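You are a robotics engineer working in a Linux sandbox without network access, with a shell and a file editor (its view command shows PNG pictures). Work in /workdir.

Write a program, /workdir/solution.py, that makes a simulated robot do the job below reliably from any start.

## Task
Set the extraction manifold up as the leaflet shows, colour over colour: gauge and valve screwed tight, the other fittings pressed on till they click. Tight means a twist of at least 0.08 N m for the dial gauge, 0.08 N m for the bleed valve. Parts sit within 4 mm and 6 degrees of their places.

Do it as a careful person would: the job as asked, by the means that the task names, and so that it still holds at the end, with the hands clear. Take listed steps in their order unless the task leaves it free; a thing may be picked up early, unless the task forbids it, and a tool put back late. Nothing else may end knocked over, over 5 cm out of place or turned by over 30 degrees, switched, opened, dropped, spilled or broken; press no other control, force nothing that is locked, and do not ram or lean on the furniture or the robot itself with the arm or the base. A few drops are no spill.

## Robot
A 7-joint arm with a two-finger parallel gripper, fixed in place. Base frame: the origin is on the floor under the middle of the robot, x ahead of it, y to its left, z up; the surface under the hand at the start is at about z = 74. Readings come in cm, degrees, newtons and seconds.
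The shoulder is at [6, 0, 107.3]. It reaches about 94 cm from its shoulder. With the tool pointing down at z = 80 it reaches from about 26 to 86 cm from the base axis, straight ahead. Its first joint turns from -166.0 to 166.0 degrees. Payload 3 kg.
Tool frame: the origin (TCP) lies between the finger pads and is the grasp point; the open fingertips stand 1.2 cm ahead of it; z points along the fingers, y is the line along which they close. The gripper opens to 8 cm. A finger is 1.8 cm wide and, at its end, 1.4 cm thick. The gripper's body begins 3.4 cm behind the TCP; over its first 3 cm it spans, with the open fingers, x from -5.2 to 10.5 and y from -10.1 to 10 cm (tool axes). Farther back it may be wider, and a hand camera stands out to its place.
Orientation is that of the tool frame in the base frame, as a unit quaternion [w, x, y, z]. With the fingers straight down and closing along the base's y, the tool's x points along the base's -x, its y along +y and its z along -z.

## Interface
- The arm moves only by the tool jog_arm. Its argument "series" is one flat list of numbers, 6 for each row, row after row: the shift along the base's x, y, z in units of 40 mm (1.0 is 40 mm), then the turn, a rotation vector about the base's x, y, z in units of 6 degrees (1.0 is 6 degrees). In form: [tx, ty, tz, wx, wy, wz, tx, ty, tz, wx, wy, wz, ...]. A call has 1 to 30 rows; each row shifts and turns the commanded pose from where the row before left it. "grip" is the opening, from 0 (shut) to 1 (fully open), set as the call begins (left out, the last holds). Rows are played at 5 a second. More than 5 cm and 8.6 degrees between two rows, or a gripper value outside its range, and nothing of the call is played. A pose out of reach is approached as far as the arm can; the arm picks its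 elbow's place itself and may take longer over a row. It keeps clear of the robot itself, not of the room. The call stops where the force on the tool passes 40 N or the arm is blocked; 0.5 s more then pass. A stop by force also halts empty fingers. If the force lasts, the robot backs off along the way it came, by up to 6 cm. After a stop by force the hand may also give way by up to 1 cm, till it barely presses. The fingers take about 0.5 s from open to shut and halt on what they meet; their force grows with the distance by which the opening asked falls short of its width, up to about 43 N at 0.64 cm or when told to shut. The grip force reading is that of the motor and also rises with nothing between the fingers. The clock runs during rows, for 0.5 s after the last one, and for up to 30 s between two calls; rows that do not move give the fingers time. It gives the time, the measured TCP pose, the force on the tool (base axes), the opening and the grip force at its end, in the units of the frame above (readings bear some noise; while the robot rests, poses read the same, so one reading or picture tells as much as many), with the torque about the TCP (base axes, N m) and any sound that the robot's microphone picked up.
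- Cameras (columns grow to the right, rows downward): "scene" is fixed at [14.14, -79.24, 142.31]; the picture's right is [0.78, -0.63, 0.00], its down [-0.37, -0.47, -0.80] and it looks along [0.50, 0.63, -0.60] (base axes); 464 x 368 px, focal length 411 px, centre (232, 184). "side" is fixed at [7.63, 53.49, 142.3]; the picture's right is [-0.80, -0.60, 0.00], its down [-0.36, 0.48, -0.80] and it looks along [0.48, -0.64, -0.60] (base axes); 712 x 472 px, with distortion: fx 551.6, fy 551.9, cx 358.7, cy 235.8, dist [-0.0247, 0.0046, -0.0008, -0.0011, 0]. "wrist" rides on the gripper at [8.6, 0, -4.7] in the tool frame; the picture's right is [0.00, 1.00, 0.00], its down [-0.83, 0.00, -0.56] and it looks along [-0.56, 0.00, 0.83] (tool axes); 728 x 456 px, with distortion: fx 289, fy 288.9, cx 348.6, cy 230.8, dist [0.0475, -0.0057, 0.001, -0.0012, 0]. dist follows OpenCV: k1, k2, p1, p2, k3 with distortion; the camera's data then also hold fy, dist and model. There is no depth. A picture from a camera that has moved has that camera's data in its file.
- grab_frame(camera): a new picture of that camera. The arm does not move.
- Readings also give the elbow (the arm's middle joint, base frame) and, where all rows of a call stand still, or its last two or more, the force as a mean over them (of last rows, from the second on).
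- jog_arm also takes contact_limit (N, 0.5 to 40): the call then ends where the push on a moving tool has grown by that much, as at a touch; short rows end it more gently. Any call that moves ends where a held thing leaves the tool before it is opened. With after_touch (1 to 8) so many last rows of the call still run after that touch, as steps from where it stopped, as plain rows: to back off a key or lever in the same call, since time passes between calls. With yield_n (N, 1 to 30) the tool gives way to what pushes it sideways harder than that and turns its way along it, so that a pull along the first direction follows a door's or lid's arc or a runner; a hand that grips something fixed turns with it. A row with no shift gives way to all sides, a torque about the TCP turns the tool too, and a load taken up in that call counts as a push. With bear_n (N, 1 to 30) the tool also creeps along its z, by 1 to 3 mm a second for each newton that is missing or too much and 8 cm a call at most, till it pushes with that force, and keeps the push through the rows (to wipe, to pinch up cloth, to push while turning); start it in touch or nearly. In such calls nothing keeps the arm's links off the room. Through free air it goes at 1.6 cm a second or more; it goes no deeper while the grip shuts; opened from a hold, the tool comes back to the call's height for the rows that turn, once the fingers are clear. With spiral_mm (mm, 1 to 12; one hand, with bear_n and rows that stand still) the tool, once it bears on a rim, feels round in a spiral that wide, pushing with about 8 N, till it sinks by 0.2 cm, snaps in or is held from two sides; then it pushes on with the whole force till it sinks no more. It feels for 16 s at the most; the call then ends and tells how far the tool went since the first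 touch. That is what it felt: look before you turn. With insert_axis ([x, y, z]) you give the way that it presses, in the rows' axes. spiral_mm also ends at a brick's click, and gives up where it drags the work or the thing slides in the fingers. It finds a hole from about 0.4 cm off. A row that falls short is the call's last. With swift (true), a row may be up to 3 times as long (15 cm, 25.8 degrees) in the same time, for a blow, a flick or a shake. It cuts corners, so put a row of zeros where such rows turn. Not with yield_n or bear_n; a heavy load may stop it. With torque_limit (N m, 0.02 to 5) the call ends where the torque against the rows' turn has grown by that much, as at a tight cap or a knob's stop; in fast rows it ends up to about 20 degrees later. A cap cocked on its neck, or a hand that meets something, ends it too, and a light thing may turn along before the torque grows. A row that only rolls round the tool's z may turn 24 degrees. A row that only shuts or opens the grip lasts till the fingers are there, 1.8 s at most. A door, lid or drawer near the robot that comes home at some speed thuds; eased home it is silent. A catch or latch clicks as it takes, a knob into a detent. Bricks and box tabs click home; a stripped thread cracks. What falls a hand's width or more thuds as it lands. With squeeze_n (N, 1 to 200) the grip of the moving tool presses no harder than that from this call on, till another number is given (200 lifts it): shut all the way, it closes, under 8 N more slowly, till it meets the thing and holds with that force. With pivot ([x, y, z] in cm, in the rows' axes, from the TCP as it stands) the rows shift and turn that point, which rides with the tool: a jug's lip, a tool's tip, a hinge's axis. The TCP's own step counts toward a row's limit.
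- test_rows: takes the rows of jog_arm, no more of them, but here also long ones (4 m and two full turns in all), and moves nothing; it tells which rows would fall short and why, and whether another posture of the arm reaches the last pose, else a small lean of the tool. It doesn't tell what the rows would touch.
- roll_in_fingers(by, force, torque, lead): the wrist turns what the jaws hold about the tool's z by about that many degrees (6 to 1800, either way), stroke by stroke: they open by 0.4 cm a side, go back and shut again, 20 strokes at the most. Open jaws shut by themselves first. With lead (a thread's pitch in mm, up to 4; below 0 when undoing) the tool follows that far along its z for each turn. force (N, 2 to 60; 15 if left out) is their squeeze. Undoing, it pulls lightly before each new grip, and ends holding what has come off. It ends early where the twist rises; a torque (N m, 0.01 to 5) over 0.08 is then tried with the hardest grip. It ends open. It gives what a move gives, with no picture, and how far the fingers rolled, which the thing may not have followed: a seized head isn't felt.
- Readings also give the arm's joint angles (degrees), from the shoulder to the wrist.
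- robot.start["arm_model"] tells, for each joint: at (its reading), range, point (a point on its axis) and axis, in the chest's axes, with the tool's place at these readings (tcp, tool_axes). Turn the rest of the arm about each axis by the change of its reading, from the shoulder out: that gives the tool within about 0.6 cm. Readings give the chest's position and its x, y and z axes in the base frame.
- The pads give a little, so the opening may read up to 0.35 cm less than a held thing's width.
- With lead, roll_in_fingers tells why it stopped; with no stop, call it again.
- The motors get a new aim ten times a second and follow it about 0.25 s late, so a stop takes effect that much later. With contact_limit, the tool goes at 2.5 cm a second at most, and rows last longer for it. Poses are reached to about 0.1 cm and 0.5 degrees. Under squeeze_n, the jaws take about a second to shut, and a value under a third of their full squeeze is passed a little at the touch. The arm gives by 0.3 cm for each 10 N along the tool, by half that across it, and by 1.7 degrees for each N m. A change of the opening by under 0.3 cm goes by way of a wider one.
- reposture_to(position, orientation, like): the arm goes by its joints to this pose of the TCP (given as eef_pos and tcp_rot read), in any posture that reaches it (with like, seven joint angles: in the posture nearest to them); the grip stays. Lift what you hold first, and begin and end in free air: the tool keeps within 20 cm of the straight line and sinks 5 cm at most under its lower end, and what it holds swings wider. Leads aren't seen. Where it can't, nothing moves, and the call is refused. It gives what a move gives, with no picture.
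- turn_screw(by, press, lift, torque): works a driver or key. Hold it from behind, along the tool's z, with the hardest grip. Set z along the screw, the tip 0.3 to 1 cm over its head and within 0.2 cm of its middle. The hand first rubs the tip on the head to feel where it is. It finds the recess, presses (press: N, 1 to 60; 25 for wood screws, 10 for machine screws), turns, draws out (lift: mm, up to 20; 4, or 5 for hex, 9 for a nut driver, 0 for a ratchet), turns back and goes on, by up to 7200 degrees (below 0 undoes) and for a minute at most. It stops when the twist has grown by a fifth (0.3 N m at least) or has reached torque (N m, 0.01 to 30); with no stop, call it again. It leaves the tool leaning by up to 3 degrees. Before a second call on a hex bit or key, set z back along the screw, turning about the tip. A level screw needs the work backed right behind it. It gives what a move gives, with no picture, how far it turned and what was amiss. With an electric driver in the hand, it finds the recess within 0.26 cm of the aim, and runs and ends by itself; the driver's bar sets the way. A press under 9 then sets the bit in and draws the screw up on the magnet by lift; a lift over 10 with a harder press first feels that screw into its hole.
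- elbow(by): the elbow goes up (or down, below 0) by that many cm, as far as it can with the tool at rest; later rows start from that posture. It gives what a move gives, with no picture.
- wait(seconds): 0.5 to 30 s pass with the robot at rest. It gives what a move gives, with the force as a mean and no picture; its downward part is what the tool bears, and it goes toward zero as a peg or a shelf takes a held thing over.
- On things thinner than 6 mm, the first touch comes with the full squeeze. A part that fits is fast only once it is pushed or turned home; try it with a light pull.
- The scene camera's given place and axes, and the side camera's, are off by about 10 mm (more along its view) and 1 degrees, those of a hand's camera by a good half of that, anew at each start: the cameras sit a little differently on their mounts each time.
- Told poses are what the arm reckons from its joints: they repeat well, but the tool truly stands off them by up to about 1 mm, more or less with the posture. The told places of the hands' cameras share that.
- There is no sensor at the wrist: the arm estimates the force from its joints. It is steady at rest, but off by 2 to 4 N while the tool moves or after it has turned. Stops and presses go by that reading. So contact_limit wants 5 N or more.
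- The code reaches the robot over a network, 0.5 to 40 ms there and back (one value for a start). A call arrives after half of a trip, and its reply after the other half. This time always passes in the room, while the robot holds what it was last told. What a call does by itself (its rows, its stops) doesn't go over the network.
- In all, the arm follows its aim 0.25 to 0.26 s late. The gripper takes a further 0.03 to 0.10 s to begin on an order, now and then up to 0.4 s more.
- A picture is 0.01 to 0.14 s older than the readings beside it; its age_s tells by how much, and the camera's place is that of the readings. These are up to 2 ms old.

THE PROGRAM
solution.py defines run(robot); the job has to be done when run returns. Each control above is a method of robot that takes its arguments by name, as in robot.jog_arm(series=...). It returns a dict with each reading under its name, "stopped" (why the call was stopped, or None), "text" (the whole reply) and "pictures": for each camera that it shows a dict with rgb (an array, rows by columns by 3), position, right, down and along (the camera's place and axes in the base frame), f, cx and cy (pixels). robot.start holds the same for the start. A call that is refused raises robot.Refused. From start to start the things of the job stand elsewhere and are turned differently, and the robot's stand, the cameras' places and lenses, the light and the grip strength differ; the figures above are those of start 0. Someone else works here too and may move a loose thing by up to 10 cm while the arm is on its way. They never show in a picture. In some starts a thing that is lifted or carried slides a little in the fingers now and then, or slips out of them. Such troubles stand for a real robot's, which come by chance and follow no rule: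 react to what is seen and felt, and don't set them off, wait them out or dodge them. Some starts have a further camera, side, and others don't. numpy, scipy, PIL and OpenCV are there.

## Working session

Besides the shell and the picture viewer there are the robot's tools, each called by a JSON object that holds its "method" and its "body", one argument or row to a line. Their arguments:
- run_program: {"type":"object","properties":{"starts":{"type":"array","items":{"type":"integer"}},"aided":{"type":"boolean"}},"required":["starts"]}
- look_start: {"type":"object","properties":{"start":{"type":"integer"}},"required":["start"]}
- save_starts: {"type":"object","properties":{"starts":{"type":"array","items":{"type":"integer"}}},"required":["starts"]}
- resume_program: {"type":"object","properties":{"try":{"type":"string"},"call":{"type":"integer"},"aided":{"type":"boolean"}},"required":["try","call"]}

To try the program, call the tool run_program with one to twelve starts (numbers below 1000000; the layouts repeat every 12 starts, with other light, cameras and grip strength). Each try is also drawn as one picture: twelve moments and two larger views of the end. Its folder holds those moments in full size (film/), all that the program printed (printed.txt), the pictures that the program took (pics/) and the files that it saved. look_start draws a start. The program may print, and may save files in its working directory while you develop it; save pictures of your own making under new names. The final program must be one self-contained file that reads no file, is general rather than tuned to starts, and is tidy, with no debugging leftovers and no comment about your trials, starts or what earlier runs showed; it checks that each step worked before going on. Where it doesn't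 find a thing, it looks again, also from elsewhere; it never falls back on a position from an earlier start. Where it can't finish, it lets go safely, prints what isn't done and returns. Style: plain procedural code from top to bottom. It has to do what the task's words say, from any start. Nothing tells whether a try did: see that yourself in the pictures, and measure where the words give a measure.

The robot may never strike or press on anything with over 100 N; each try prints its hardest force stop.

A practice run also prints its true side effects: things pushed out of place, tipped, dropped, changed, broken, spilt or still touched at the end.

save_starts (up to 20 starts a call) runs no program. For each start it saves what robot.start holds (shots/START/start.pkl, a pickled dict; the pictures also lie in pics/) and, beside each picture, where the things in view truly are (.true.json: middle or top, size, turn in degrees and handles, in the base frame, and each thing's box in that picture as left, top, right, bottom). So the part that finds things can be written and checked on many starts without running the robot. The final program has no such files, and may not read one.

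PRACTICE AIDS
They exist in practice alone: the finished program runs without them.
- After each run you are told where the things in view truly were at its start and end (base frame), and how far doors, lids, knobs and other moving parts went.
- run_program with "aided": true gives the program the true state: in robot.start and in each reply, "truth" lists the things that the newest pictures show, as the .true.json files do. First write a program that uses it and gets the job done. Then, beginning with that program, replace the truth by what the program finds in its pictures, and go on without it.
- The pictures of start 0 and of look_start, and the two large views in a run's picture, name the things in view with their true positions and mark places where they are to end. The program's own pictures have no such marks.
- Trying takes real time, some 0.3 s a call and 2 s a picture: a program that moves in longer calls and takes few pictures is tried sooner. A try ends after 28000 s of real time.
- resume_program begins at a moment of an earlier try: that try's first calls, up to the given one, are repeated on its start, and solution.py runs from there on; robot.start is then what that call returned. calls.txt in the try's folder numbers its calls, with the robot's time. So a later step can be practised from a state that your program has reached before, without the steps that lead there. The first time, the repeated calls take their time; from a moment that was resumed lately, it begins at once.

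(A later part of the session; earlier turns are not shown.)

```bash
cd /workdir && cat src/g_stray.py
```

```text
# ---------------------------------------------------------------- finding a part that has fallen

ASTRAY = (0.15, 0.15, 0.15, 3, 3, 3)
OUTSKIRTS = [pose((40, -50, 106), turn("z", -50) @ DOWN), pose((44, 38, 106), turn("z", 40) @ DOWN)]
ON_ITS_SIDE = dict(lid=(("x", 60), ("x", -60)), rack=(("x", 99), ("x", -99), ("x", 131), ("y", 139), ("y", -139)))
ALIKE = dict(brass={"yellow", "label"}, yellow={"brass", "label"}, black={"shade"})


def bare(part, where, slack=ASTRAY):
    """The part as it shows when nothing holds it, with all its edges. Glass glints like steel."""
    solids = part.solids[part.big | ~np.isin(part.solids[:, 7], [PAINTS.index("shade"), PAINTS.index("vague")])]
    glass = solids[:, 7] == PAINTS.index("glass")
    solids[glass, 5:7] -= 0.02
    solids[glass, 7], solids[:, 8] = PAINTS.index("steel"), 1
    return make_thing(part.name, solids, where, slack)


def skin_of(part):
    """Points all over the part, in its own frame."""
    points = []
    for is_rod, x, y, z0, z1, hx, hy, _, _ in bare(part, None).solids:
        angles = np.radians(range(0, 360, 30))
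        ring = np.c_[np.cos(angles), np.sin(angles)] if is_rod else np.array(CORNERS)
        points += [(x + i * hx, y + j * hy, z) for i, j in ring for z in np.linspace(z0, z1, int((z1 - z0) / 0.4) + 2)]
    return np.array(points)


def marked_middle(part):
    """The middle and the size of what bears the part's mark."""
    s = part.solids[part.solids[:, 7] == PAINTS.index(part.marks[0])]
    areas = np.maximum((s[:, 5] + s[:, 6]) * (s[:, 4] - s[:, 3]), 2 * s[:, 5] * s[:, 6])
    return np.average(np.c_[s[:, 1:3], s[:, 3:5].mean(1)], 0, areas), areas.sum()


def behind(part, view, rays):
    """How far the rays go till they meet the fingers, the bench or anything but the part, and what paint that has."""
    eye = camera_of(view)[:3, 3]
    depth, paints, _ = cast([fingers_in(view)] + others(part), eye, rays)
    return np.minimum(depth, (world.level - eye[2]) / np.minimum(rays[:, 2], -1e-3)), paints


def mark_likeness(part, view, paint):
    """Black, white and steel also stand out from what lies round them, which a soft shadow or sheen does not."""
    grey = np.clip(view.image.mean(2) + 10, 1, 255)
    ratio = grey / (np.median(grey) if part.big else cv2.medianBlur(grey.astype(np.uint8), 151))
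    if paint == "white" and part.big:  # some of its faces are always in the shade
        return ramp(ratio, 1.03, 1.25)
    if paint == "steel":
        return 0.5 * likeness(view, paint) + 0.5 * (ramp(ratio, 1.05, 1.25) + ramp(ratio, 0.75, 0.6))
    return likeness(view, paint) * dict(black=ramp(ratio, 0.78, 0.48), white=ramp(ratio, 1.1, 1.4)).get(paint, 1)


def stray_marks(part, view, last):
    """Points where the picture shows the paints that mark the part, and nothing else that is known has them.
    The part's outline near its last pose counts as a mark too."""
    leaflet = [thing for thing in others() if thing.name == "leaflet"]
    marked = np.zeros(view.image.shape[:2], np.uint8)
    for paint in part.marks:
        free = uncovered(view, others(part), ALIKE.get(paint, set()) | {paint})
        free = cv2.erode(free * uncovered(view, leaflet + [fingers_in(view)]), np.ones((3, 3)))
        marked[mark_likeness(part, view, paint) * free > 0.55] = 1
    points, eye, (middle, area) = [], camera_of(view)[:3, 3], marked_middle(part)
    thin, apart = (np.ones((max(2, round(size * view.focal[0] / (eye[2] - world.level))),) * 2)
                   for size in (min(0.75, 0.25 * np.sqrt(area)), 0.9))
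    marked = cv2.morphologyEx(cv2.morphologyEx(marked, cv2.MORPH_CLOSE, np.ones((3, 3))), cv2.MORPH_OPEN, thin)
    count, labels = cv2.connectedComponents(cv2.dilate(marked, apart))
    for label in range(1, count):
        pixels = np.argwhere((labels == label) & (marked > 0))[:, ::-1]
        ray = rays_of(view, pixels.mean(0))
        depth = behind(part, view, ray)[0][0] - max(0.8, part.big * middle[2])
        point, scale = eye + ray[0] * depth, depth / view.focal[0]
        share, extent = len(pixels) * scale ** 2 / area, np.linalg.norm(pixels.std(0)) * scale
        fitting = 0.12 < share < (9 if part.big else 4) and (5 < extent < 16 if area > 30 else extent < 2.2)
        if fitting and 5 < depth < 70 and point[0] > 25 and np.hypot(*point[:2]) < 100:
            points.append(point)
    where, support = fitted(part, view, last, ASTRAY)
    if support > 0.35 and all(np.linalg.norm(point - apply(where, middle)) > 2.5 for point in points):
        points.append(apply(where, middle))
    return points


def patch_of(part, view, point):
    """The rays round the point, how far each goes, and how much its pixel looks like each paint of the part.
    A pixel says nothing for a paint that the thing behind it has too."""
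    eye = camera_of(view)[:3, 3]
    size = 1 + np.linalg.norm(corners_of(bare(part, np.eye(4))) - marked_middle(part)[0], axis=2).max()
    steps = np.linspace(-size, size, 90) * view.focal[0] / np.linalg.norm(point - eye)
    pixels = pixels_of(view, point) + np.stack(np.meshgrid(steps, steps), -1)
    rays, looks = rays_of(view, pixels), np.zeros((len(PAINTS), 90 * 90))
    depth, background = behind(part, view, rays)
    for paint in np.unique(bare(part, None).solids[:, 7]).astype(int):
        like = sample(mark_likeness(part, view, PAINTS[paint]), pixels).ravel()
        full = np.median(np.r_[like[like > 0.25], 1]) if PAINTS[paint] in COLOURS else 0.8
        looks[paint] = np.minimum(like / full - 0.5, 0.7 * (background != paint))
    marked = looks[[PAINTS.index(paint) for paint in part.marks]].max(0) > 0
    return Record(eye=eye, rays=rays, depth=depth, looks=looks * (size / 45) ** 2, marked=marked)


def agreement(thing, patches):
    """By how much the area that the thing would cover looks like it."""
    total = 0
    for patch in patches:
        depth, paint, _ = cast([thing], patch.eye, patch.rays)
        covered = np.flatnonzero(depth < patch.depth)
        total += patch.looks[paint[covered], covered].sum()
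    return total


def marked_by(part, where, patch):
    """Which rays of the patch would meet the part's mark, if the part were at this pose."""
    depth, paint, _ = cast([bare(part, where)], patch.eye, patch.rays)
    telling = patch.looks[paint, np.arange(len(paint))] != 0
    return (depth < patch.depth) & np.isin(paint, [PAINTS.index(mark) for mark in part.marks]) & telling


def fills_outline(part, view, where):
    """Tells whether the part's mark shows all over the area where it is expected, and hardly anywhere beside it.
    That holds even where its edges are lost in shadow."""
    patch = patch_of(part, view, apply(where, marked_middle(part)[0]))
    expected = marked_by(part, where, patch)
    return (expected & patch.marked).sum() > max(20, 0.85 * expected.sum(), 0.75 * patch.marked.sum())


def centred(part, where, patches):
    """The pose, shifted till the part's mark would lie where the pictures show it."""
    normal, pull = 0.01 * np.eye(3), np.zeros(3)
    for patch in patches:
        expected = marked_by(part, where, patch)
        if expected.any() and patch.marked.any():
            ray = patch.rays[patch.marked].mean(0)
            normal += np.eye(3) - np.outer(ray, ray)
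            pull += (ray - patch.rays[expected].mean(0)) * np.linalg.norm(where[:3, 3] - patch.eye)
    return pose(np.linalg.solve(normal, pull)) @ where


def unrest(part, where):
    """How far the part, at this pose, would be from resting on something on both sides of its middle.
    Only an upright part can be sunk in a hole."""
    skin = apply(where, skin_of(part))
    along = (skin - skin.mean(0))[:, :2] @ where[:2, 2]
    gaps = [clearance(skin[side * along > -0.4], part) for side in (-1, 1)]
    return max(*gaps, world.level - skin[:, 2].min(), -min(gaps) * (tilt_of(where) > 30))


def turnings(part, tilt):
    """The ways in which the part may lie at this tilt."""
    bearings = range(-90, 270, 360 if tilt % 180 == 0 else 45 if tilt == 20 else 15)
    if part.big:
        spins = range(0, 360, 10 if tilt == 0 else 15 if tilt == 20 else 30)
    elif part.name.endswith("stopcock"):
        spins = range(0, 360, 15 if tilt % 180 == 0 else 45 if tilt == 20 else 180)
    else:
        spins = [0]
    return [turn("z", bearing) @ turn("y", tilt) @ turn("z", spin) for bearing, spin in product(bearings, spins)]


def likeliest(part, views, points):
    """The pose, turned any way, that suits the pictures best with the part's mark near one of the points,
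    and its support."""
    patches, middle = [patch_of(part, view, points[0]) for view in views], marked_middle(part)[0]

    def merit(where):
        return agreement(bare(part, where), patches)

    guesses, results = [], []
    for tilt in (0, 20, 45, 68) if part.big else (0, 20, 45, 68, 90, 115, 140, 180):
        poses = [pose(point, rot) @ pose(-middle) for point, rot in product(points, turnings(part, tilt))]
        if not part.big:
            poses += [centred(part, where, patches) for where in poses[:len(poses) // len(points)]]
        guesses += sorted(poses, key=merit)[-3 if tilt == 90 or part.big else -2:]
    motions = np.diag([1, 1, 1, 6, 6, 6]) if part.big else 0.4 * np.eye(6)[:3]
    for where in guesses:
        for size, motion in product((2, 1, 1, 0.5, 0.5) if part.big else (1, 1, 0.5), motions):
            steps = (pose(middle) @ step_pose(k * motion) @ pose(-middle) for k in (0, size, -size))
            where = max((where @ step for step in steps), key=merit)
        trial = bare(part, where, (0.3, 0.3, 0.3, 10, 10, 10))
        support = sum(map(support_of, fit([trial], views, others(part)))) / len(views)
        rating = merit(trial.pose) * (0.5 + support)
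        results.append((rating if part.big else rating / (1 + (unrest(part, trial.pose) / 0.6) ** 2),
                        support, trial.pose))
    _, support, where = max(results, key=lambda result: result[0])
    return where, support


def lever_pose(part, view, spins, slides=(0,)):
    """The pose of a stopcock, turned about its axis, that suits the coloured areas of the picture best."""
    patch = patch_of(part, view, apply(part.pose, marked_middle(part)[0]))
    patch.looks[PAINTS.index("steel")] = 0

    def merit(where):
        return agreement(bare(part, where), [patch])

    where = max((part.pose @ flat_pose(0, 0, -slide, spin) for slide in slides for spin in spins), key=merit)
    sideways = camera_of(view)[:3, 0]
    for size in 1, 1, 0.5, 0.5, 0.25:
        where = max((where @ pose((0, 0, 0.15 * k)) for k in (0, size, -size)), key=merit)
        where = max((pose(0.1 * k * sideways) @ where for k in (0, size, -size)), key=merit)
        where = max((spun(where, 8 * k) for k in (0, size, -size)), key=merit)
    return where


def viewpoints(part, point):
    """Tool poses all round from which the camera has the point in sight, each as near and as steep as there is
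    room and reach."""
    tools, stances = [], ((16, -10), (22, -15), (29, -20), (36, -20), (22, 12), (28, 20))
    if part.big:
        stances = (38, -20), (36, -5), (34, 12)
    for yaw in range(-210, 120, 30):
        for rank, (distance, lean) in enumerate(stances):
            tool = flat_pose(*point) @ aimed_at((0, 0, 0), yaw, lean, distance)
            eye = (tool @ MOUNT)[:3, 3]
            in_sight = cast(others(part), eye, (point - eye)[None] / distance)[0][0] > distance - 0.5
            if in_sight and room_at(tool, 8, part) > 1.5:
                tools.append((6.5 * rank + abs(heading(tool) - heading(arm.aim)) / 30, tool))
                break
    return [tool for _, tool in sorted(tools, key=lambda entry: entry[0])]


def identified(part, views, marks):
    """Tells whether two pictures show the part at their marks, and notes its pose."""
    rays = [rays_of(view, pixels_of(view, mark))[0] for view, mark in zip(views, marks)]
    across = [np.eye(3) - np.outer(ray, ray) for ray in rays]
    crossing = np.linalg.solve(sum(across), sum(m @ mark for m, mark in zip(across, marks)))
    middle = np.mean(marks, 0)
    points = [crossing, middle] if 0.3 < crossing[2] - middle[2] < 8 else [middle]
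    where, support = likeliest(part, views, [crossing] if part.big else points)
    if part.name == "gasket" and yaw_of(where) > 0:  # it is the same both ways round
        where = spun(where, 180)
    part.pose = where if support > 0.3 or all(fills_outline(part, view, where) for view in views) else None
    return part.pose is not None


def inspected(part, point, last):
    """Looks closely at a mark from two sides. Tells whether it is the part."""
    views, marks, tools = [], [], viewpoints(part, point)
    angles = [abs(wrap(heading(tool) - heading(tools[0]))) for tool in tools]
    aside = [tool for tool, angle in zip(tools, angles) if angle > max(50, min(75, max(angles) - 1))]
    for tool in tools[:1] + aside if aside else []:
        view = look_from(tool, grip=1)
        mark = min(stray_marks(part, view, last), key=lambda mark: np.linalg.norm(mark - point), default=None)
        if mark is not None and np.linalg.norm(mark - point) < (15 if part.big else 4):
            views.append(view)
            marks.append(mark)
        if len(views) != 1:
            break
    return len(views) == 2 and identified(part, views, marks)


def lying_poses(part, view):
    """The likeliest poses of a big part in the picture, if it lies on the bench in one of the ways that it can."""
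    mask, found = uncovered(view, [fingers_in(view)] + others(part), {"white", "vague"}), []
    facing = round(np.degrees(np.arctan2(*camera_of(view)[1::-1, 2]))) - 90
    for (axis, angle), spin in product(ON_ITS_SIDE[part.name], (0, 90, 180, 270)):
        lean = pose(rot=turn("z", spin) @ turn(axis, angle))
        lean = raised(lean, -apply(lean, skin_of(part))[:, 2].min())
        marks = [mark for mark in marks_of([bare(part, lean)]) if mark[0] == "white"]
        places = search(view, marks, world.level, area_in(view), range(facing - 45, facing + 45, 3), mask, 6)
        found += [(score, where @ lean) for score, where in places]
    return [where for _, where in sorted(found, key=lambda entry: -entry[0])[:20]]


def found_lying(part, views):
    """Tells whether several of the pictures show a big part on its side, and notes its pose."""
    results = []
    for view in views:
        fits = [fitted(part, view, where, slack_about(pose(rot=where[:3, :3]), (1.5, 1.5, 0.15, 1.5, 1.5, 4)),
                       (20, 14, 9, 6, 3, 2)) for where in lying_poses(part, view)]
        for where, support in sorted(fits, key=lambda result: -result[1])[:2]:
            if support > 0.3:
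                trial = bare(part, where)
                supports = sorted(map(support_of, fit([trial], views, others(part), (6, 3, 2))))
                results.append((sum(supports[-3:]) / 3, trial.pose))
        support, where = max(results, key=lambda result: result[0], default=(0, None))
        if support > (BORNE_OUT if view is views[-1] else 0.8):
            part.pose = where
            return True
    return False


def leads(part, last, near, views):
    """Marks that may be the part: round the place where it was last, then all over the work area, and only then
    at the ends of the bench, where things stand that are no part of the job. The pictures are added to views."""
    def nearest_first(view):
        views.append(view)
        return sorted(stray_marks(part, view, last), key=lambda mark: np.linalg.norm(mark - near))

    aims = (flat_pose(*near) @ aimed_at((0, 0, 0), yaw, -20, 34) for yaw in (-90, 0, -180))
    for view in chain((look_down_from(tool, grip=1) for tool in aims), views_round(near)):
        yield from [mark for mark in nearest_first(view) if -60 < mark[1] < 45 or np.linalg.norm(mark - near) < 5][:3]
    for outlook in sorted(OUTSKIRTS, key=lambda m: abs(m[1, 3] - near[1])):
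        yield from nearest_first(look_down_from(outlook))[:4]


def find_stray(part):
    base, last, astray, tried, views = part.base, part.pose, part.astray, [], []
    near = np.r_[last[:2, 3], world.level] if part.near is None else part.near
    part.base, part.pose, part.astray, part.near = None, None, True, None
    try:
        for point in leads(part, last, near, views):
            if sum(np.linalg.norm(point - other) < 2.5 for other in tried) < 2:
                tried.append(point)
                if inspected(part, point, last):
                    return
        if part.name in ON_ITS_SIDE and found_lying(part, views):
            return
    finally:
        if part.pose is None:
            part.base, part.pose, part.astray = base, last, astray or part.big
    raise Trouble(f"the {part.name} is nowhere to be seen")
```

```bash
cd /workdir && cat src/b_models.py src/c_geom.py src/g_look.py
```

```text
# ---------------------------------------------------------------- what the things look like

PAINT = dict(table=(92, 97, 100), white=(185, 185, 176), red=(160, 36, 32), yellow=(160, 130, 22),
             green=(32, 110, 55), blue=(40, 82, 165), brass=(125, 90, 18), grey=(105, 110, 116),
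             black=(36, 36, 37), shade=(60, 62, 58), steel=(112, 114, 118), tray=(106, 111, 116),
             label=(170, 145, 25), colour=(100, 100, 70), vague=(0, 0, 0), glass=(0, 0, 0))
PAINTS = list(PAINT)  # glass hides nothing; edges that border on something vague are not used
RGB = np.array(list(PAINT.values()), float)
COLOURS = ("red", "yellow", "green", "blue")


def box(x, y, z0, z1, length, width, paint, fit=1):
    """An upright box. With fit=0 it hides things and is in the way, but its edges are not looked for."""
    return [0, x, y, z0, z1, length / 2, width / 2, PAINTS.index(paint), fit]


def rod(x, y, z0, z1, diameter, paint, fit=1):
    return [1, x, y, z0, z1, diameter / 2, diameter / 2, PAINTS.index(paint), fit]


def spot(x, y, z, diameter, paint, fit=1):
    return rod(x, y, z, z + 0.01, diameter, paint, fit)


def frame(z0, z1, length, width, bar, paint, fit=1):
    return ([box(0, j * (width - bar) / 2, z0, z1, length, bar, paint, fit) for j in (-1, 1)]
            + [box(i * (length - bar) / 2, 0, z0, z1, bar, width - 2 * bar, paint, fit) for i in (-1, 1)])


# A thing's x runs along its length, to the right as the leaflet shows it; y points to its back.
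ROW_Y = -2.0
ROW_X = dict(zip(COLOURS, (-4.8, -1.6, 1.6, 4.8)))
CORNERS = ((-1, -1), (1, -1), (1, 1), (-1, 1))

TANK = frame(0, 11.4, 21.0, 10.5, 0.85, "glass", 0) + [box(5.5, -5.26, 1.8, 3.0, 6.95, 0.02, "label")]
TANK += [spot(8.8 * i, 3.6 * j, 0.04, 1.44, "black") for i, j in CORNERS]

RACK = [box(0, 0, 0, 0.3, 18.7, 8.2, "white"), box(0, -0.08, 4.2, 4.65, 16.0, 7.0, "white"),
        box(0, -2, 0.4, 1.1, 13.0, 2.8, "white", 0), box(0, 1.35, 4.65, 9.75, 4.4, 0.9, "white", 0)]
RACK += [rod(7.3 * i, 2.8 * j, 0.4, 4.2, 0.8, "white", 0) for i, j in CORNERS]
RACK += [spot(x, -0.38, 4.68, 0.95, c) for c, x in ROW_X.items()]
RACK += [spot(x, ROW_Y, 4.65, 1.75, "shade") for x in ROW_X.values()]

GASKET = frame(0.6, 1.05, 21.8, 11.3, 1.3, "black") + frame(0, 0.6, 21.8, 11.3, 0.3, "black")
LYING_GASKET = GASKET[:4] + frame(0, 0.6, 21.8, 11.3, 0.3, "black", 0) + frame(0, 0.01, 22.3, 11.8, 1.75, "vague", 0)

LID = [box(0, 0, 2.65, 3.77, 21.38, 10.88, "white"), box(-1.1, 1.0, 3.8, 6.0, 3.2, 1.0, "white", 0)]
LID += [rod(8.9 * i, 3.65 * j, 0, 2.6, 0.9, "white", 0) for i, j in CORNERS]
LID += [spot(x, -4.2, 3.81, 0.95, c) for c, x in ROW_X.items()]
LID += [rod(x, ROW_Y, 3.8, 4.6, 1.41, c) for c, x in ROW_X.items()]
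LID += [rod(x, ROW_Y, 3.8, 4.6, 1.41, "grey") for x in (-8.0, 8.0)]
LID += [rod(-7.2, 2.8, 3.8, 4.6, 1.85, "brass"), rod(3.4, 2.8, 3.8, 4.6, 1.65, "brass"),
        rod(8.4, 2.8, 3.8, 4.6, 1.55, "brass")]

TRAY = [box(0, 0, 0, 2.0, 21.6, 10.0, "tray"), box(0, 0, 0, 0.01, 22.1, 10.5, "vague", 0)]
TRAY += [spot(x, -2.7, 2.0, 0.5, "black") for x in (-8.8, -4.4, 0, 4.4, 8.8)]
TRAY += [spot(x, 2.7, 2.0, width, "black") for x, width in ((-7.8, 1.0), (0, 0.8), (4.4, 0.7), (8.8, 0.5))]
STAND = [box(0, 0, 0, 3.1, 18.05, 9.05, "tray"), box(0, 0, 0, 0.01, 18.55, 9.55, "vague", 0)]
STAND += [spot(x, y, 3.1, 1.75, "black") for x in (-6.6, -2.2, 2.2, 6.6) for y in (-2.4, 2.4)]
LEAFLET = [box(0, 0.1, 0, 30.0, 42.0, 0.2, "white")]
LEAFLET_LEAN = 28

# The small parts have their origin at their lower tip.
GAUGE = [rod(0, 0, 0, 1.8, 1.0, "brass", 0), rod(0, 0, 1.77, 3.75, 4.07, "black"), spot(0, 0, 3.8, 3.7, "white")]
VALVE = [rod(0, 0, 0, 0.8, 0.7, "brass", 0), rod(0, 0, 0.8, 2.1, 1.25, "brass"), rod(0, 0, 2.1, 3.3, 2.4, "brass")]
NIPPLE = [rod(0, 0, 0, 0.7, 0.55, "brass"), rod(0, 0, 0.7, 2.1, 1.4, "steel"), rod(0, 0, 2.1, 4.3, 0.8, "steel")]
STOPPER = [rod(0, 0, 0, 0.7, 0.4, "black"), rod(0, 0, 0.7, 2.3, 1.22, "black")]


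def stopcock(colour):
    plug = [box(0, -0.22, 1.98 - h, 1.98 + h, width, 1.88, colour, 0) for width, h in ((0.82, 0.22), (0.5, 0.4))]
    return [rod(0, 0, 0, 0.7, 0.4, "steel", 0), rod(0, 0, 0.7, 2.98, 1.15, "steel", 0),
            rod(0, 0, 2.98, 3.79, 1.18, colour), box(0, -1.36, 1.02, 2.95, 0.4, 0.56, colour)] + plug


def tube(colour):
    return [rod(0, 0, 6.32, 7.92, 1.6, colour), spot(0, 0, 7.92, 1.6, "shade", 0),
            rod(0, 0, 0, 8.6, 1.6, "glass", 0), spot(0, 0, 4.4, 2.2, "vague", 0)]


def cartridge(colour):
    return [rod(0, 0, 0, 0.8, 0.4, "white"), rod(0, 0, 0.8, 4.57, 1.5, "white"), rod(0, 0, 4.57, 6.14, 1.5, colour),
            rod(0, 0, 6.14, 6.8, 1.5, "white"), rod(0, 0, 6.8, 7.0, 2.1, "white")]


# ---------------------------------------------------------------- poses and cameras

DOWN = np.diag([-1.0, 1.0, -1.0])


def turn(axis, degrees):
    return Rotation.from_euler(axis, degrees, degrees=True).as_matrix()


def pose(p=(0, 0, 0), rot=np.eye(3)):
    m = np.eye(4)
    m[:3, :3], m[:3, 3] = rot, p
    return m


def flat_pose(x, y, z, yaw=0.0):
    return pose((x, y, z), turn("z", yaw))


def raised(m, height):
    return pose((0, 0, height)) @ m


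def spun(m, degrees):
    return m @ flat_pose(0, 0, 0, degrees)


def step_pose(six):
    return pose(six[:3], Rotation.from_rotvec(six[3:], degrees=True).as_matrix())


def difference(a, b):
    """Shift and turn that lead from pose a to pose b, in a's axes."""
    m = inverse(a) @ b
    return np.r_[m[:3, 3], Rotation.from_matrix(m[:3, :3]).as_rotvec(degrees=True)]


def close(a, b, distance, angle):
    change = difference(a, b)
    return np.linalg.norm(change[:3]) < distance and np.linalg.norm(change[3:]) < angle


def inverse(m):
    return pose(-m[:3, :3].T @ m[:3, 3], m[:3, :3].T)


def apply(m, points):
    return np.asarray(points, float) @ m[:3, :3].T + m[:3, 3]


def yaw_of(m):
    return np.degrees(np.arctan2(m[1, 0], m[0, 0]))


def tilt_of(m):
    return np.degrees(np.arccos(np.clip(m[2, 2], -1, 1)))


def wrap(degrees):
    return (degrees + 180) % 360 - 180


def project(view, points):
    """Pixels of points that are given in the camera's axes."""
    depth = np.maximum(points[..., 2], 0.5)
    x, y = np.clip(points[..., 0] / depth, -1.8, 1.8), np.clip(points[..., 1] / depth, -1.8, 1.8)
    k1, k2, p1, p2, k3 = view.dist
    r2 = x * x + y * y
    scale = 1 + r2 * (k1 + r2 * (k2 + r2 * k3))
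    u = x * scale + 2 * p1 * x * y + p2 * (r2 + 2 * x * x)
    v = y * scale + 2 * p2 * x * y + p1 * (r2 + 2 * y * y)
    return np.stack([u * view.focal[0] + view.centre[0], v * view.focal[1] + view.centre[1]], -1)


def sample(image, pixels):
    pixels = pixels.astype(np.float32)
    return cv2.remap(image, pixels[..., 0], pixels[..., 1], cv2.INTER_LINEAR, borderMode=cv2.BORDER_CONSTANT)


# mount: the wrist camera's place in the tool's frame, as the robot tells it; correction: what that is off by.
MOUNT = pose((8.58, 0.02, -4.68), turn("y", -34.25) @ turn("z", 90))
rig = Record(mount=MOUNT, correction=np.eye(4), gain=None)


def make_view(picture, tool, opening):
    """A picture with its camera's data, toned so that the bench always has the same grey."""
    axes = Rotation.from_matrix(np.c_[picture["right"], picture["down"], picture["along"]]).as_matrix()
    image = cv2.GaussianBlur(picture["rgb"].astype(np.float32), (0, 0), 0.7)
    if rig.gain is None:
        rig.gain = (RGB[0] / np.median(image[:len(image) * 2 // 3], (0, 1))).astype(np.float32)
    told = pose(picture["position"], axes)
    return Record(image=image * rig.gain, told=told, mount=inverse(tool) @ told, offset=np.eye(4), opening=opening,
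                  focal=(picture["f"], picture.get("fy", picture["f"])), centre=(picture["cx"], picture["cy"]),
                  dist=np.array(picture.get("dist", np.zeros(5)), float))


def camera_of(view):
    return view.told @ rig.correction @ view.offset


def tool_of(view):
    return view.told @ inverse(rig.mount)


def pixels_of(view, points):
    return project(view, apply(inverse(camera_of(view)), points))


def rays_of(view, pixels):
    lens = np.array([[view.focal[0], 0, view.centre[0]], [0, view.focal[1], view.centre[1]], [0, 0, 1]])
    flat = cv2.undistortPoints(np.reshape(pixels, (-1, 1, 2)).astype(float), lens, view.dist)[:, 0]
    rays = np.c_[flat, np.ones(len(flat))] @ camera_of(view)[:3, :3].T
    return rays / np.linalg.norm(rays, axis=1, keepdims=True)


# ---------------------------------------------------------------- finding things

ON_BENCH = (1, 1, 0.1, 0.15, 0.15, 4)
IN_SLOT = (0.3, 0.3, 0.05, 2, 2, 3)
BORNE_OUT, FAINT = 0.45, 0.2
OUTLOOKS = [pose((x, y, z), DOWN) for x, y, z in
            ((46, -24, 105), (62, -24, 105), (60, 12, 105), (40, 6, 104), (34, -34, 104), (48, -6, 112))]


def look():
    picture = arm.robot.grab_frame(camera="wrist")["pictures"]["wrist"]
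    view = make_view(picture, arm.pose, arm.opening)
    if arm.held:
        arm.held.pose = tool_of(view) @ arm.hold
    return view


def look_from(tool, **options):
    travel(within_reach(tool), **options)
    return look()


def look_down_from(tool, **options):
    untwist()
    return look_from(above_all(tool), **options)


def riders(thing):
    """Everything that rests on or in the thing, directly or not."""
    direct = [other for other in world.things if other.base is thing]
    return direct + [rider for other in direct for rider in riders(other)]


def base_of(thing):
    return base_of(thing.base) if thing.base else thing


def put(thing, where):
    """Gives the thing a new pose; what rests on it goes along."""
    shift = where if thing.pose is None else where @ inverse(thing.pose)
    for rider in riders(thing):
        rider.pose = where @ rider.slot if rider.pose is None else shift @ rider.pose
    thing.pose = where


def contents(thing):
    """The parts that stand in a tray or stand: they say more about its place than its own grey edges."""
    return riders(thing) if thing.name in ("tray", "stand") else []


def solids_of(thing):
    if thing.name == "gasket" and thing.base is None and thing is not arm.held:
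        return np.array(LYING_GASKET)  # its lower edges are lost in its shadow
    if thing.astray:
        return bare(thing, None).solids
    rows = [thing.solids]
    for part in contents(thing):
        rows.append(part.solids + np.r_[0, part.slot[:3, 3], part.slot[2, 3], 0, 0, 0, 0])
        if part.name.endswith("cartridge"):  # it leans in its hole
            rows[-1][:, 8] = 0
    return np.vstack(rows)


def colour_share(part, view, where):
    """How much the picture shows the part's colour, if the part were at this pose."""
    _, x, y, z0, z1, radius, _, paint, _ = next(s for s in part.solids if PAINTS[int(s[7])] in COLOURS)
    points = block((x - radius / 2, x + radius / 2), (y - radius / 2, y + radius / 2), (z0, z1), 0.3)
    return sample(likeness(view, PAINTS[int(paint)]), pixels_of(view, apply(where, points))[None]).mean()


def sort_by_colour(thing, view, where):
    """Reads from the picture which colour stands in which slot of a tray or stand at this pose."""
    for kind in ("stopcock", "tube", "cartridge"):
        parts = [part for part in contents(thing) if part.name.endswith(kind)]
        slots = [part.slot for part in parts]
        shares = [colour_share(part, view, where @ slot) for part in parts for slot in slots]
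        shares = np.reshape(shares, (len(parts), len(parts))) + 0.1 * np.eye(len(parts))
        for i, j in zip(*linear_sum_assignment(-shares)):
            if i != j:
                parts[i].slot, parts[i].pose = slots[j], None if thing.pose is None else thing.pose @ slots[j]


def fitted(thing, view, where, slack=None, reaches=(10, 6, 4, 3, 2)):
    """The thing's pose near where, as the picture shows it, and how well the picture bears that out."""
    trial = make_thing(thing.name, solids_of(thing), where, thing.slack if slack is None else slack)
    groups = fit([trial], [view], others(thing, *contents(thing)), reaches)
    return trial.pose, support_of(groups[0]) if groups else 0


def seen(thing, view, slack=None, least=BORNE_OUT):
    """Tells whether the picture shows the thing about where it is expected, and refines its pose."""
    where, support = fitted(thing, view, thing.pose, slack)
    if support > BORNE_OUT:
        put(thing, where)
    return support > least


def area_in(view):
    """Two corners of the part of the bench that the picture shows."""
    camera = camera_of(view)
    ahead = camera[:2, 3] + 22 * camera[:2, 2] / max(np.linalg.norm(camera[:2, 2]), 0.3)
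    return np.maximum(ahead - 36, (24, -60)), np.minimum(ahead + 36, (100, 45))


def candidates(thing, view):
    """The places in the picture where the thing may stand, facing the robot more or less, the likeliest first."""
    level = world.level if thing.base is None else thing.pose[2, 3]
    mask = uncovered(view, [fingers_in(view)] + others(base_of(thing), *riders(base_of(thing))))
    solids = solids_of(thing).copy()
    if contents(thing):
        solids[np.isin(solids[:, 7], [PAINTS.index(c) for c in COLOURS]), 7] = PAINTS.index("colour")
    marks = marks_of([make_thing(thing.name, solids, thing.lean)])
    found = search(view, marks, level, area_in(view), range(-165, -14, 3), mask)
    found = [where @ thing.lean for score, where in found if score > 0.2]
    return [where for where in found if sample(mask, pixels_of(view, apply(where, solids[:, 1:4]))[None]).mean() > 0.75]


def spotted(thing, view):
    """Searches the whole picture for the thing. What it rests on is taken to have moved with it."""
    fits, places = [], candidates(thing, view)
    enough = 0.72 if thing.name == "tank" else 0.55  # two of the tank's feet alone also fit a place beside it
    if contents(thing):  # the rows look much the same when shifted by one slot
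        places += [where @ pose((shift, 0, 0)) for where in places[:1] for shift in (-4.4, 4.4)]
    for where in places:
        sort_by_colour(thing, view, where)
        fits.append(fitted(thing, view, where))
    if not contents(thing):  # edges alone may take a shadow for a side
        fits = [result for result in fits if result[1] > enough][:1]
    where, support = max(fits, key=lambda result: result[1], default=(None, 0))
    if support > enough:
        base = base_of(thing)
        sort_by_colour(thing, view, where)
        put(base, where if base is thing else where @ inverse(thing.pose) @ base.pose)
    return support > enough


def views_round(point):
    """Pictures of the bench from one place after another, beginning near the point."""
    for outlook in sorted(OUTLOOKS, key=lambda m: np.linalg.norm(m[:2, 3] + (12, 0) - point[:2])):
        yield look_down_from(outlook)


def search_bench(thing):
    for view in views_round(OUTLOOKS[0][:2, 3] + (12, 0) if thing.pose is None else thing.pose[:3, 3]):
        if spotted(thing, view):
            return view
    raise Trouble(f"the {thing.name} is nowhere to be seen")


def stays(thing, view):
    """Finds a big thing anew, from elsewhere if need be. Tells whether it is still where it was."""
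    before = thing.pose
    if not (seen(thing, view) or spotted(thing, view)):
        search_bench(thing)
    return close(before, thing.pose, 0.8, 4)


def aimed_at(point, yaw, lean, distance):
    """The tool pose, in a thing's frame, from which the camera looks at this point."""
    camera = hand_pose((0, 0, 0), yaw, lean) @ MOUNT
    return hand_pose(np.subtract(point, camera[:3, 3] + distance * camera[:3, 2]), yaw, lean)


def calibrated(lid):
    """Finds where the camera really sits on the hand, from pictures of the lid taken from several sides."""
    rig.correction, lid.slack = np.eye(4), (2, 2, 2, 2, 2, 4)
    views = [search_bench(lid)]
    start = lid.pose = flat_pose(*lid.pose[:2, 3], world.level, yaw_of(lid.pose))
    lid.slack = (2, 2, 0.5, 0.3, 0.3, 4)
    fit([lid], views, reaches=(16, 10, 6, 3), calibrate=True)
    for yaw, lean, distance in ((0, 0, 26), (-55, 12, 23), (0, 22, 25), (55, -5, 21), (100, -20, 21), (90, 15, 23)):
        view = look_from(start @ aimed_at((0, -1, 3.8), yaw, lean, distance))
        where, support = fitted(lid, view, lid.pose, (1, 1, 1, 1, 1, 2), (16, 10, 6, 3, 2))
        if support < BORNE_OUT:
            return False
        view.offset = inverse(camera_of(view)) @ lid.pose @ inverse(where) @ camera_of(view)
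        views.append(view)
        fit([lid], views, reaches=(3, 2), calibrate=True)
    if any(np.linalg.norm(view.offset[:3, 3]) > 0.15 for view in views):
        return False
    rig.mount = MOUNT @ step_pose(np.mean([difference(MOUNT, view.mount) for view in views], 0))
    lid.slack, world.level = ON_BENCH, lid.pose[2, 3]
    return True


def survey(lid):
    """Calibrates the camera and finds everything that stands on the bench."""
    if not any(calibrated(lid) for _ in range(3)):
        raise Trouble("the camera could not be calibrated")
    for outlook in OUTLOOKS[1:4] + OUTLOOKS:
        missing = [thing for thing in world.things if thing.pose is None and thing.base is None]
        if not missing:
            return
        view = look_from(outlook)
        for thing in missing:
            spotted(thing, view)
    missing = [thing.name for thing in world.things if thing.pose is None and thing.base is None]
    if missing:
        raise Trouble(f"not found: {', '.join(missing)}")
```

```bash
cd /workdir && ls runs | tail -40 && cat dev/ends.py && python3 dev/ends.py $(ls runs | grep '^060_' | head -6) && cp o.png o1.png && python3 dev/ends.py $(ls runs | grep '^060_' | tail -6) && cp o.png o2.png
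```

```text
057_start14
057_start15
057_start16
057_start17
057_start19
057_start20
058_start19
059_start19
059_start3000
059_start3001
059_start3002
059_start3003
059_start3004
059_start3005
059_start3006
059_start3008
059_start3009
059_start3010
059_start3011
060_start4008
060_start4009
060_start4010
060_start4011
060_start4012
060_start4013
060_start4014
060_start4015
060_start4016
060_start4017
060_start4018
060_start4019
061_start0
062_start5004
062_start5005
062_start5006
062_start5007
062_start5008
062_start5009
062_start5010
062_start5013
import sys; sys.path.insert(0,'dev')
from lib import *
ims=[];lab=[]
for run in sys.argv[1:]:
    im=cv2.imread(f'runs/{run}/film.png'); h=im.shape[0]
    fs=sorted(glob.glob(f'runs/{run}/pics/*_wrist.png'),key=lambda f:int(f.split('/')[-1].split('_')[0]))
    a=cv2.imread(sorted(glob.glob(f'runs/{run}/film/*.png'))[-1]); 
    H,W=a.shape[:2]; a=a[int(H*.22):int(H*.72),int(W*.22):int(W*.70)]
    ims.append(cv2.resize(a,(370,306),interpolation=cv2.INTER_CUBIC)); lab.append(run)
sheet(ims,'o.png',1480,lab)
```

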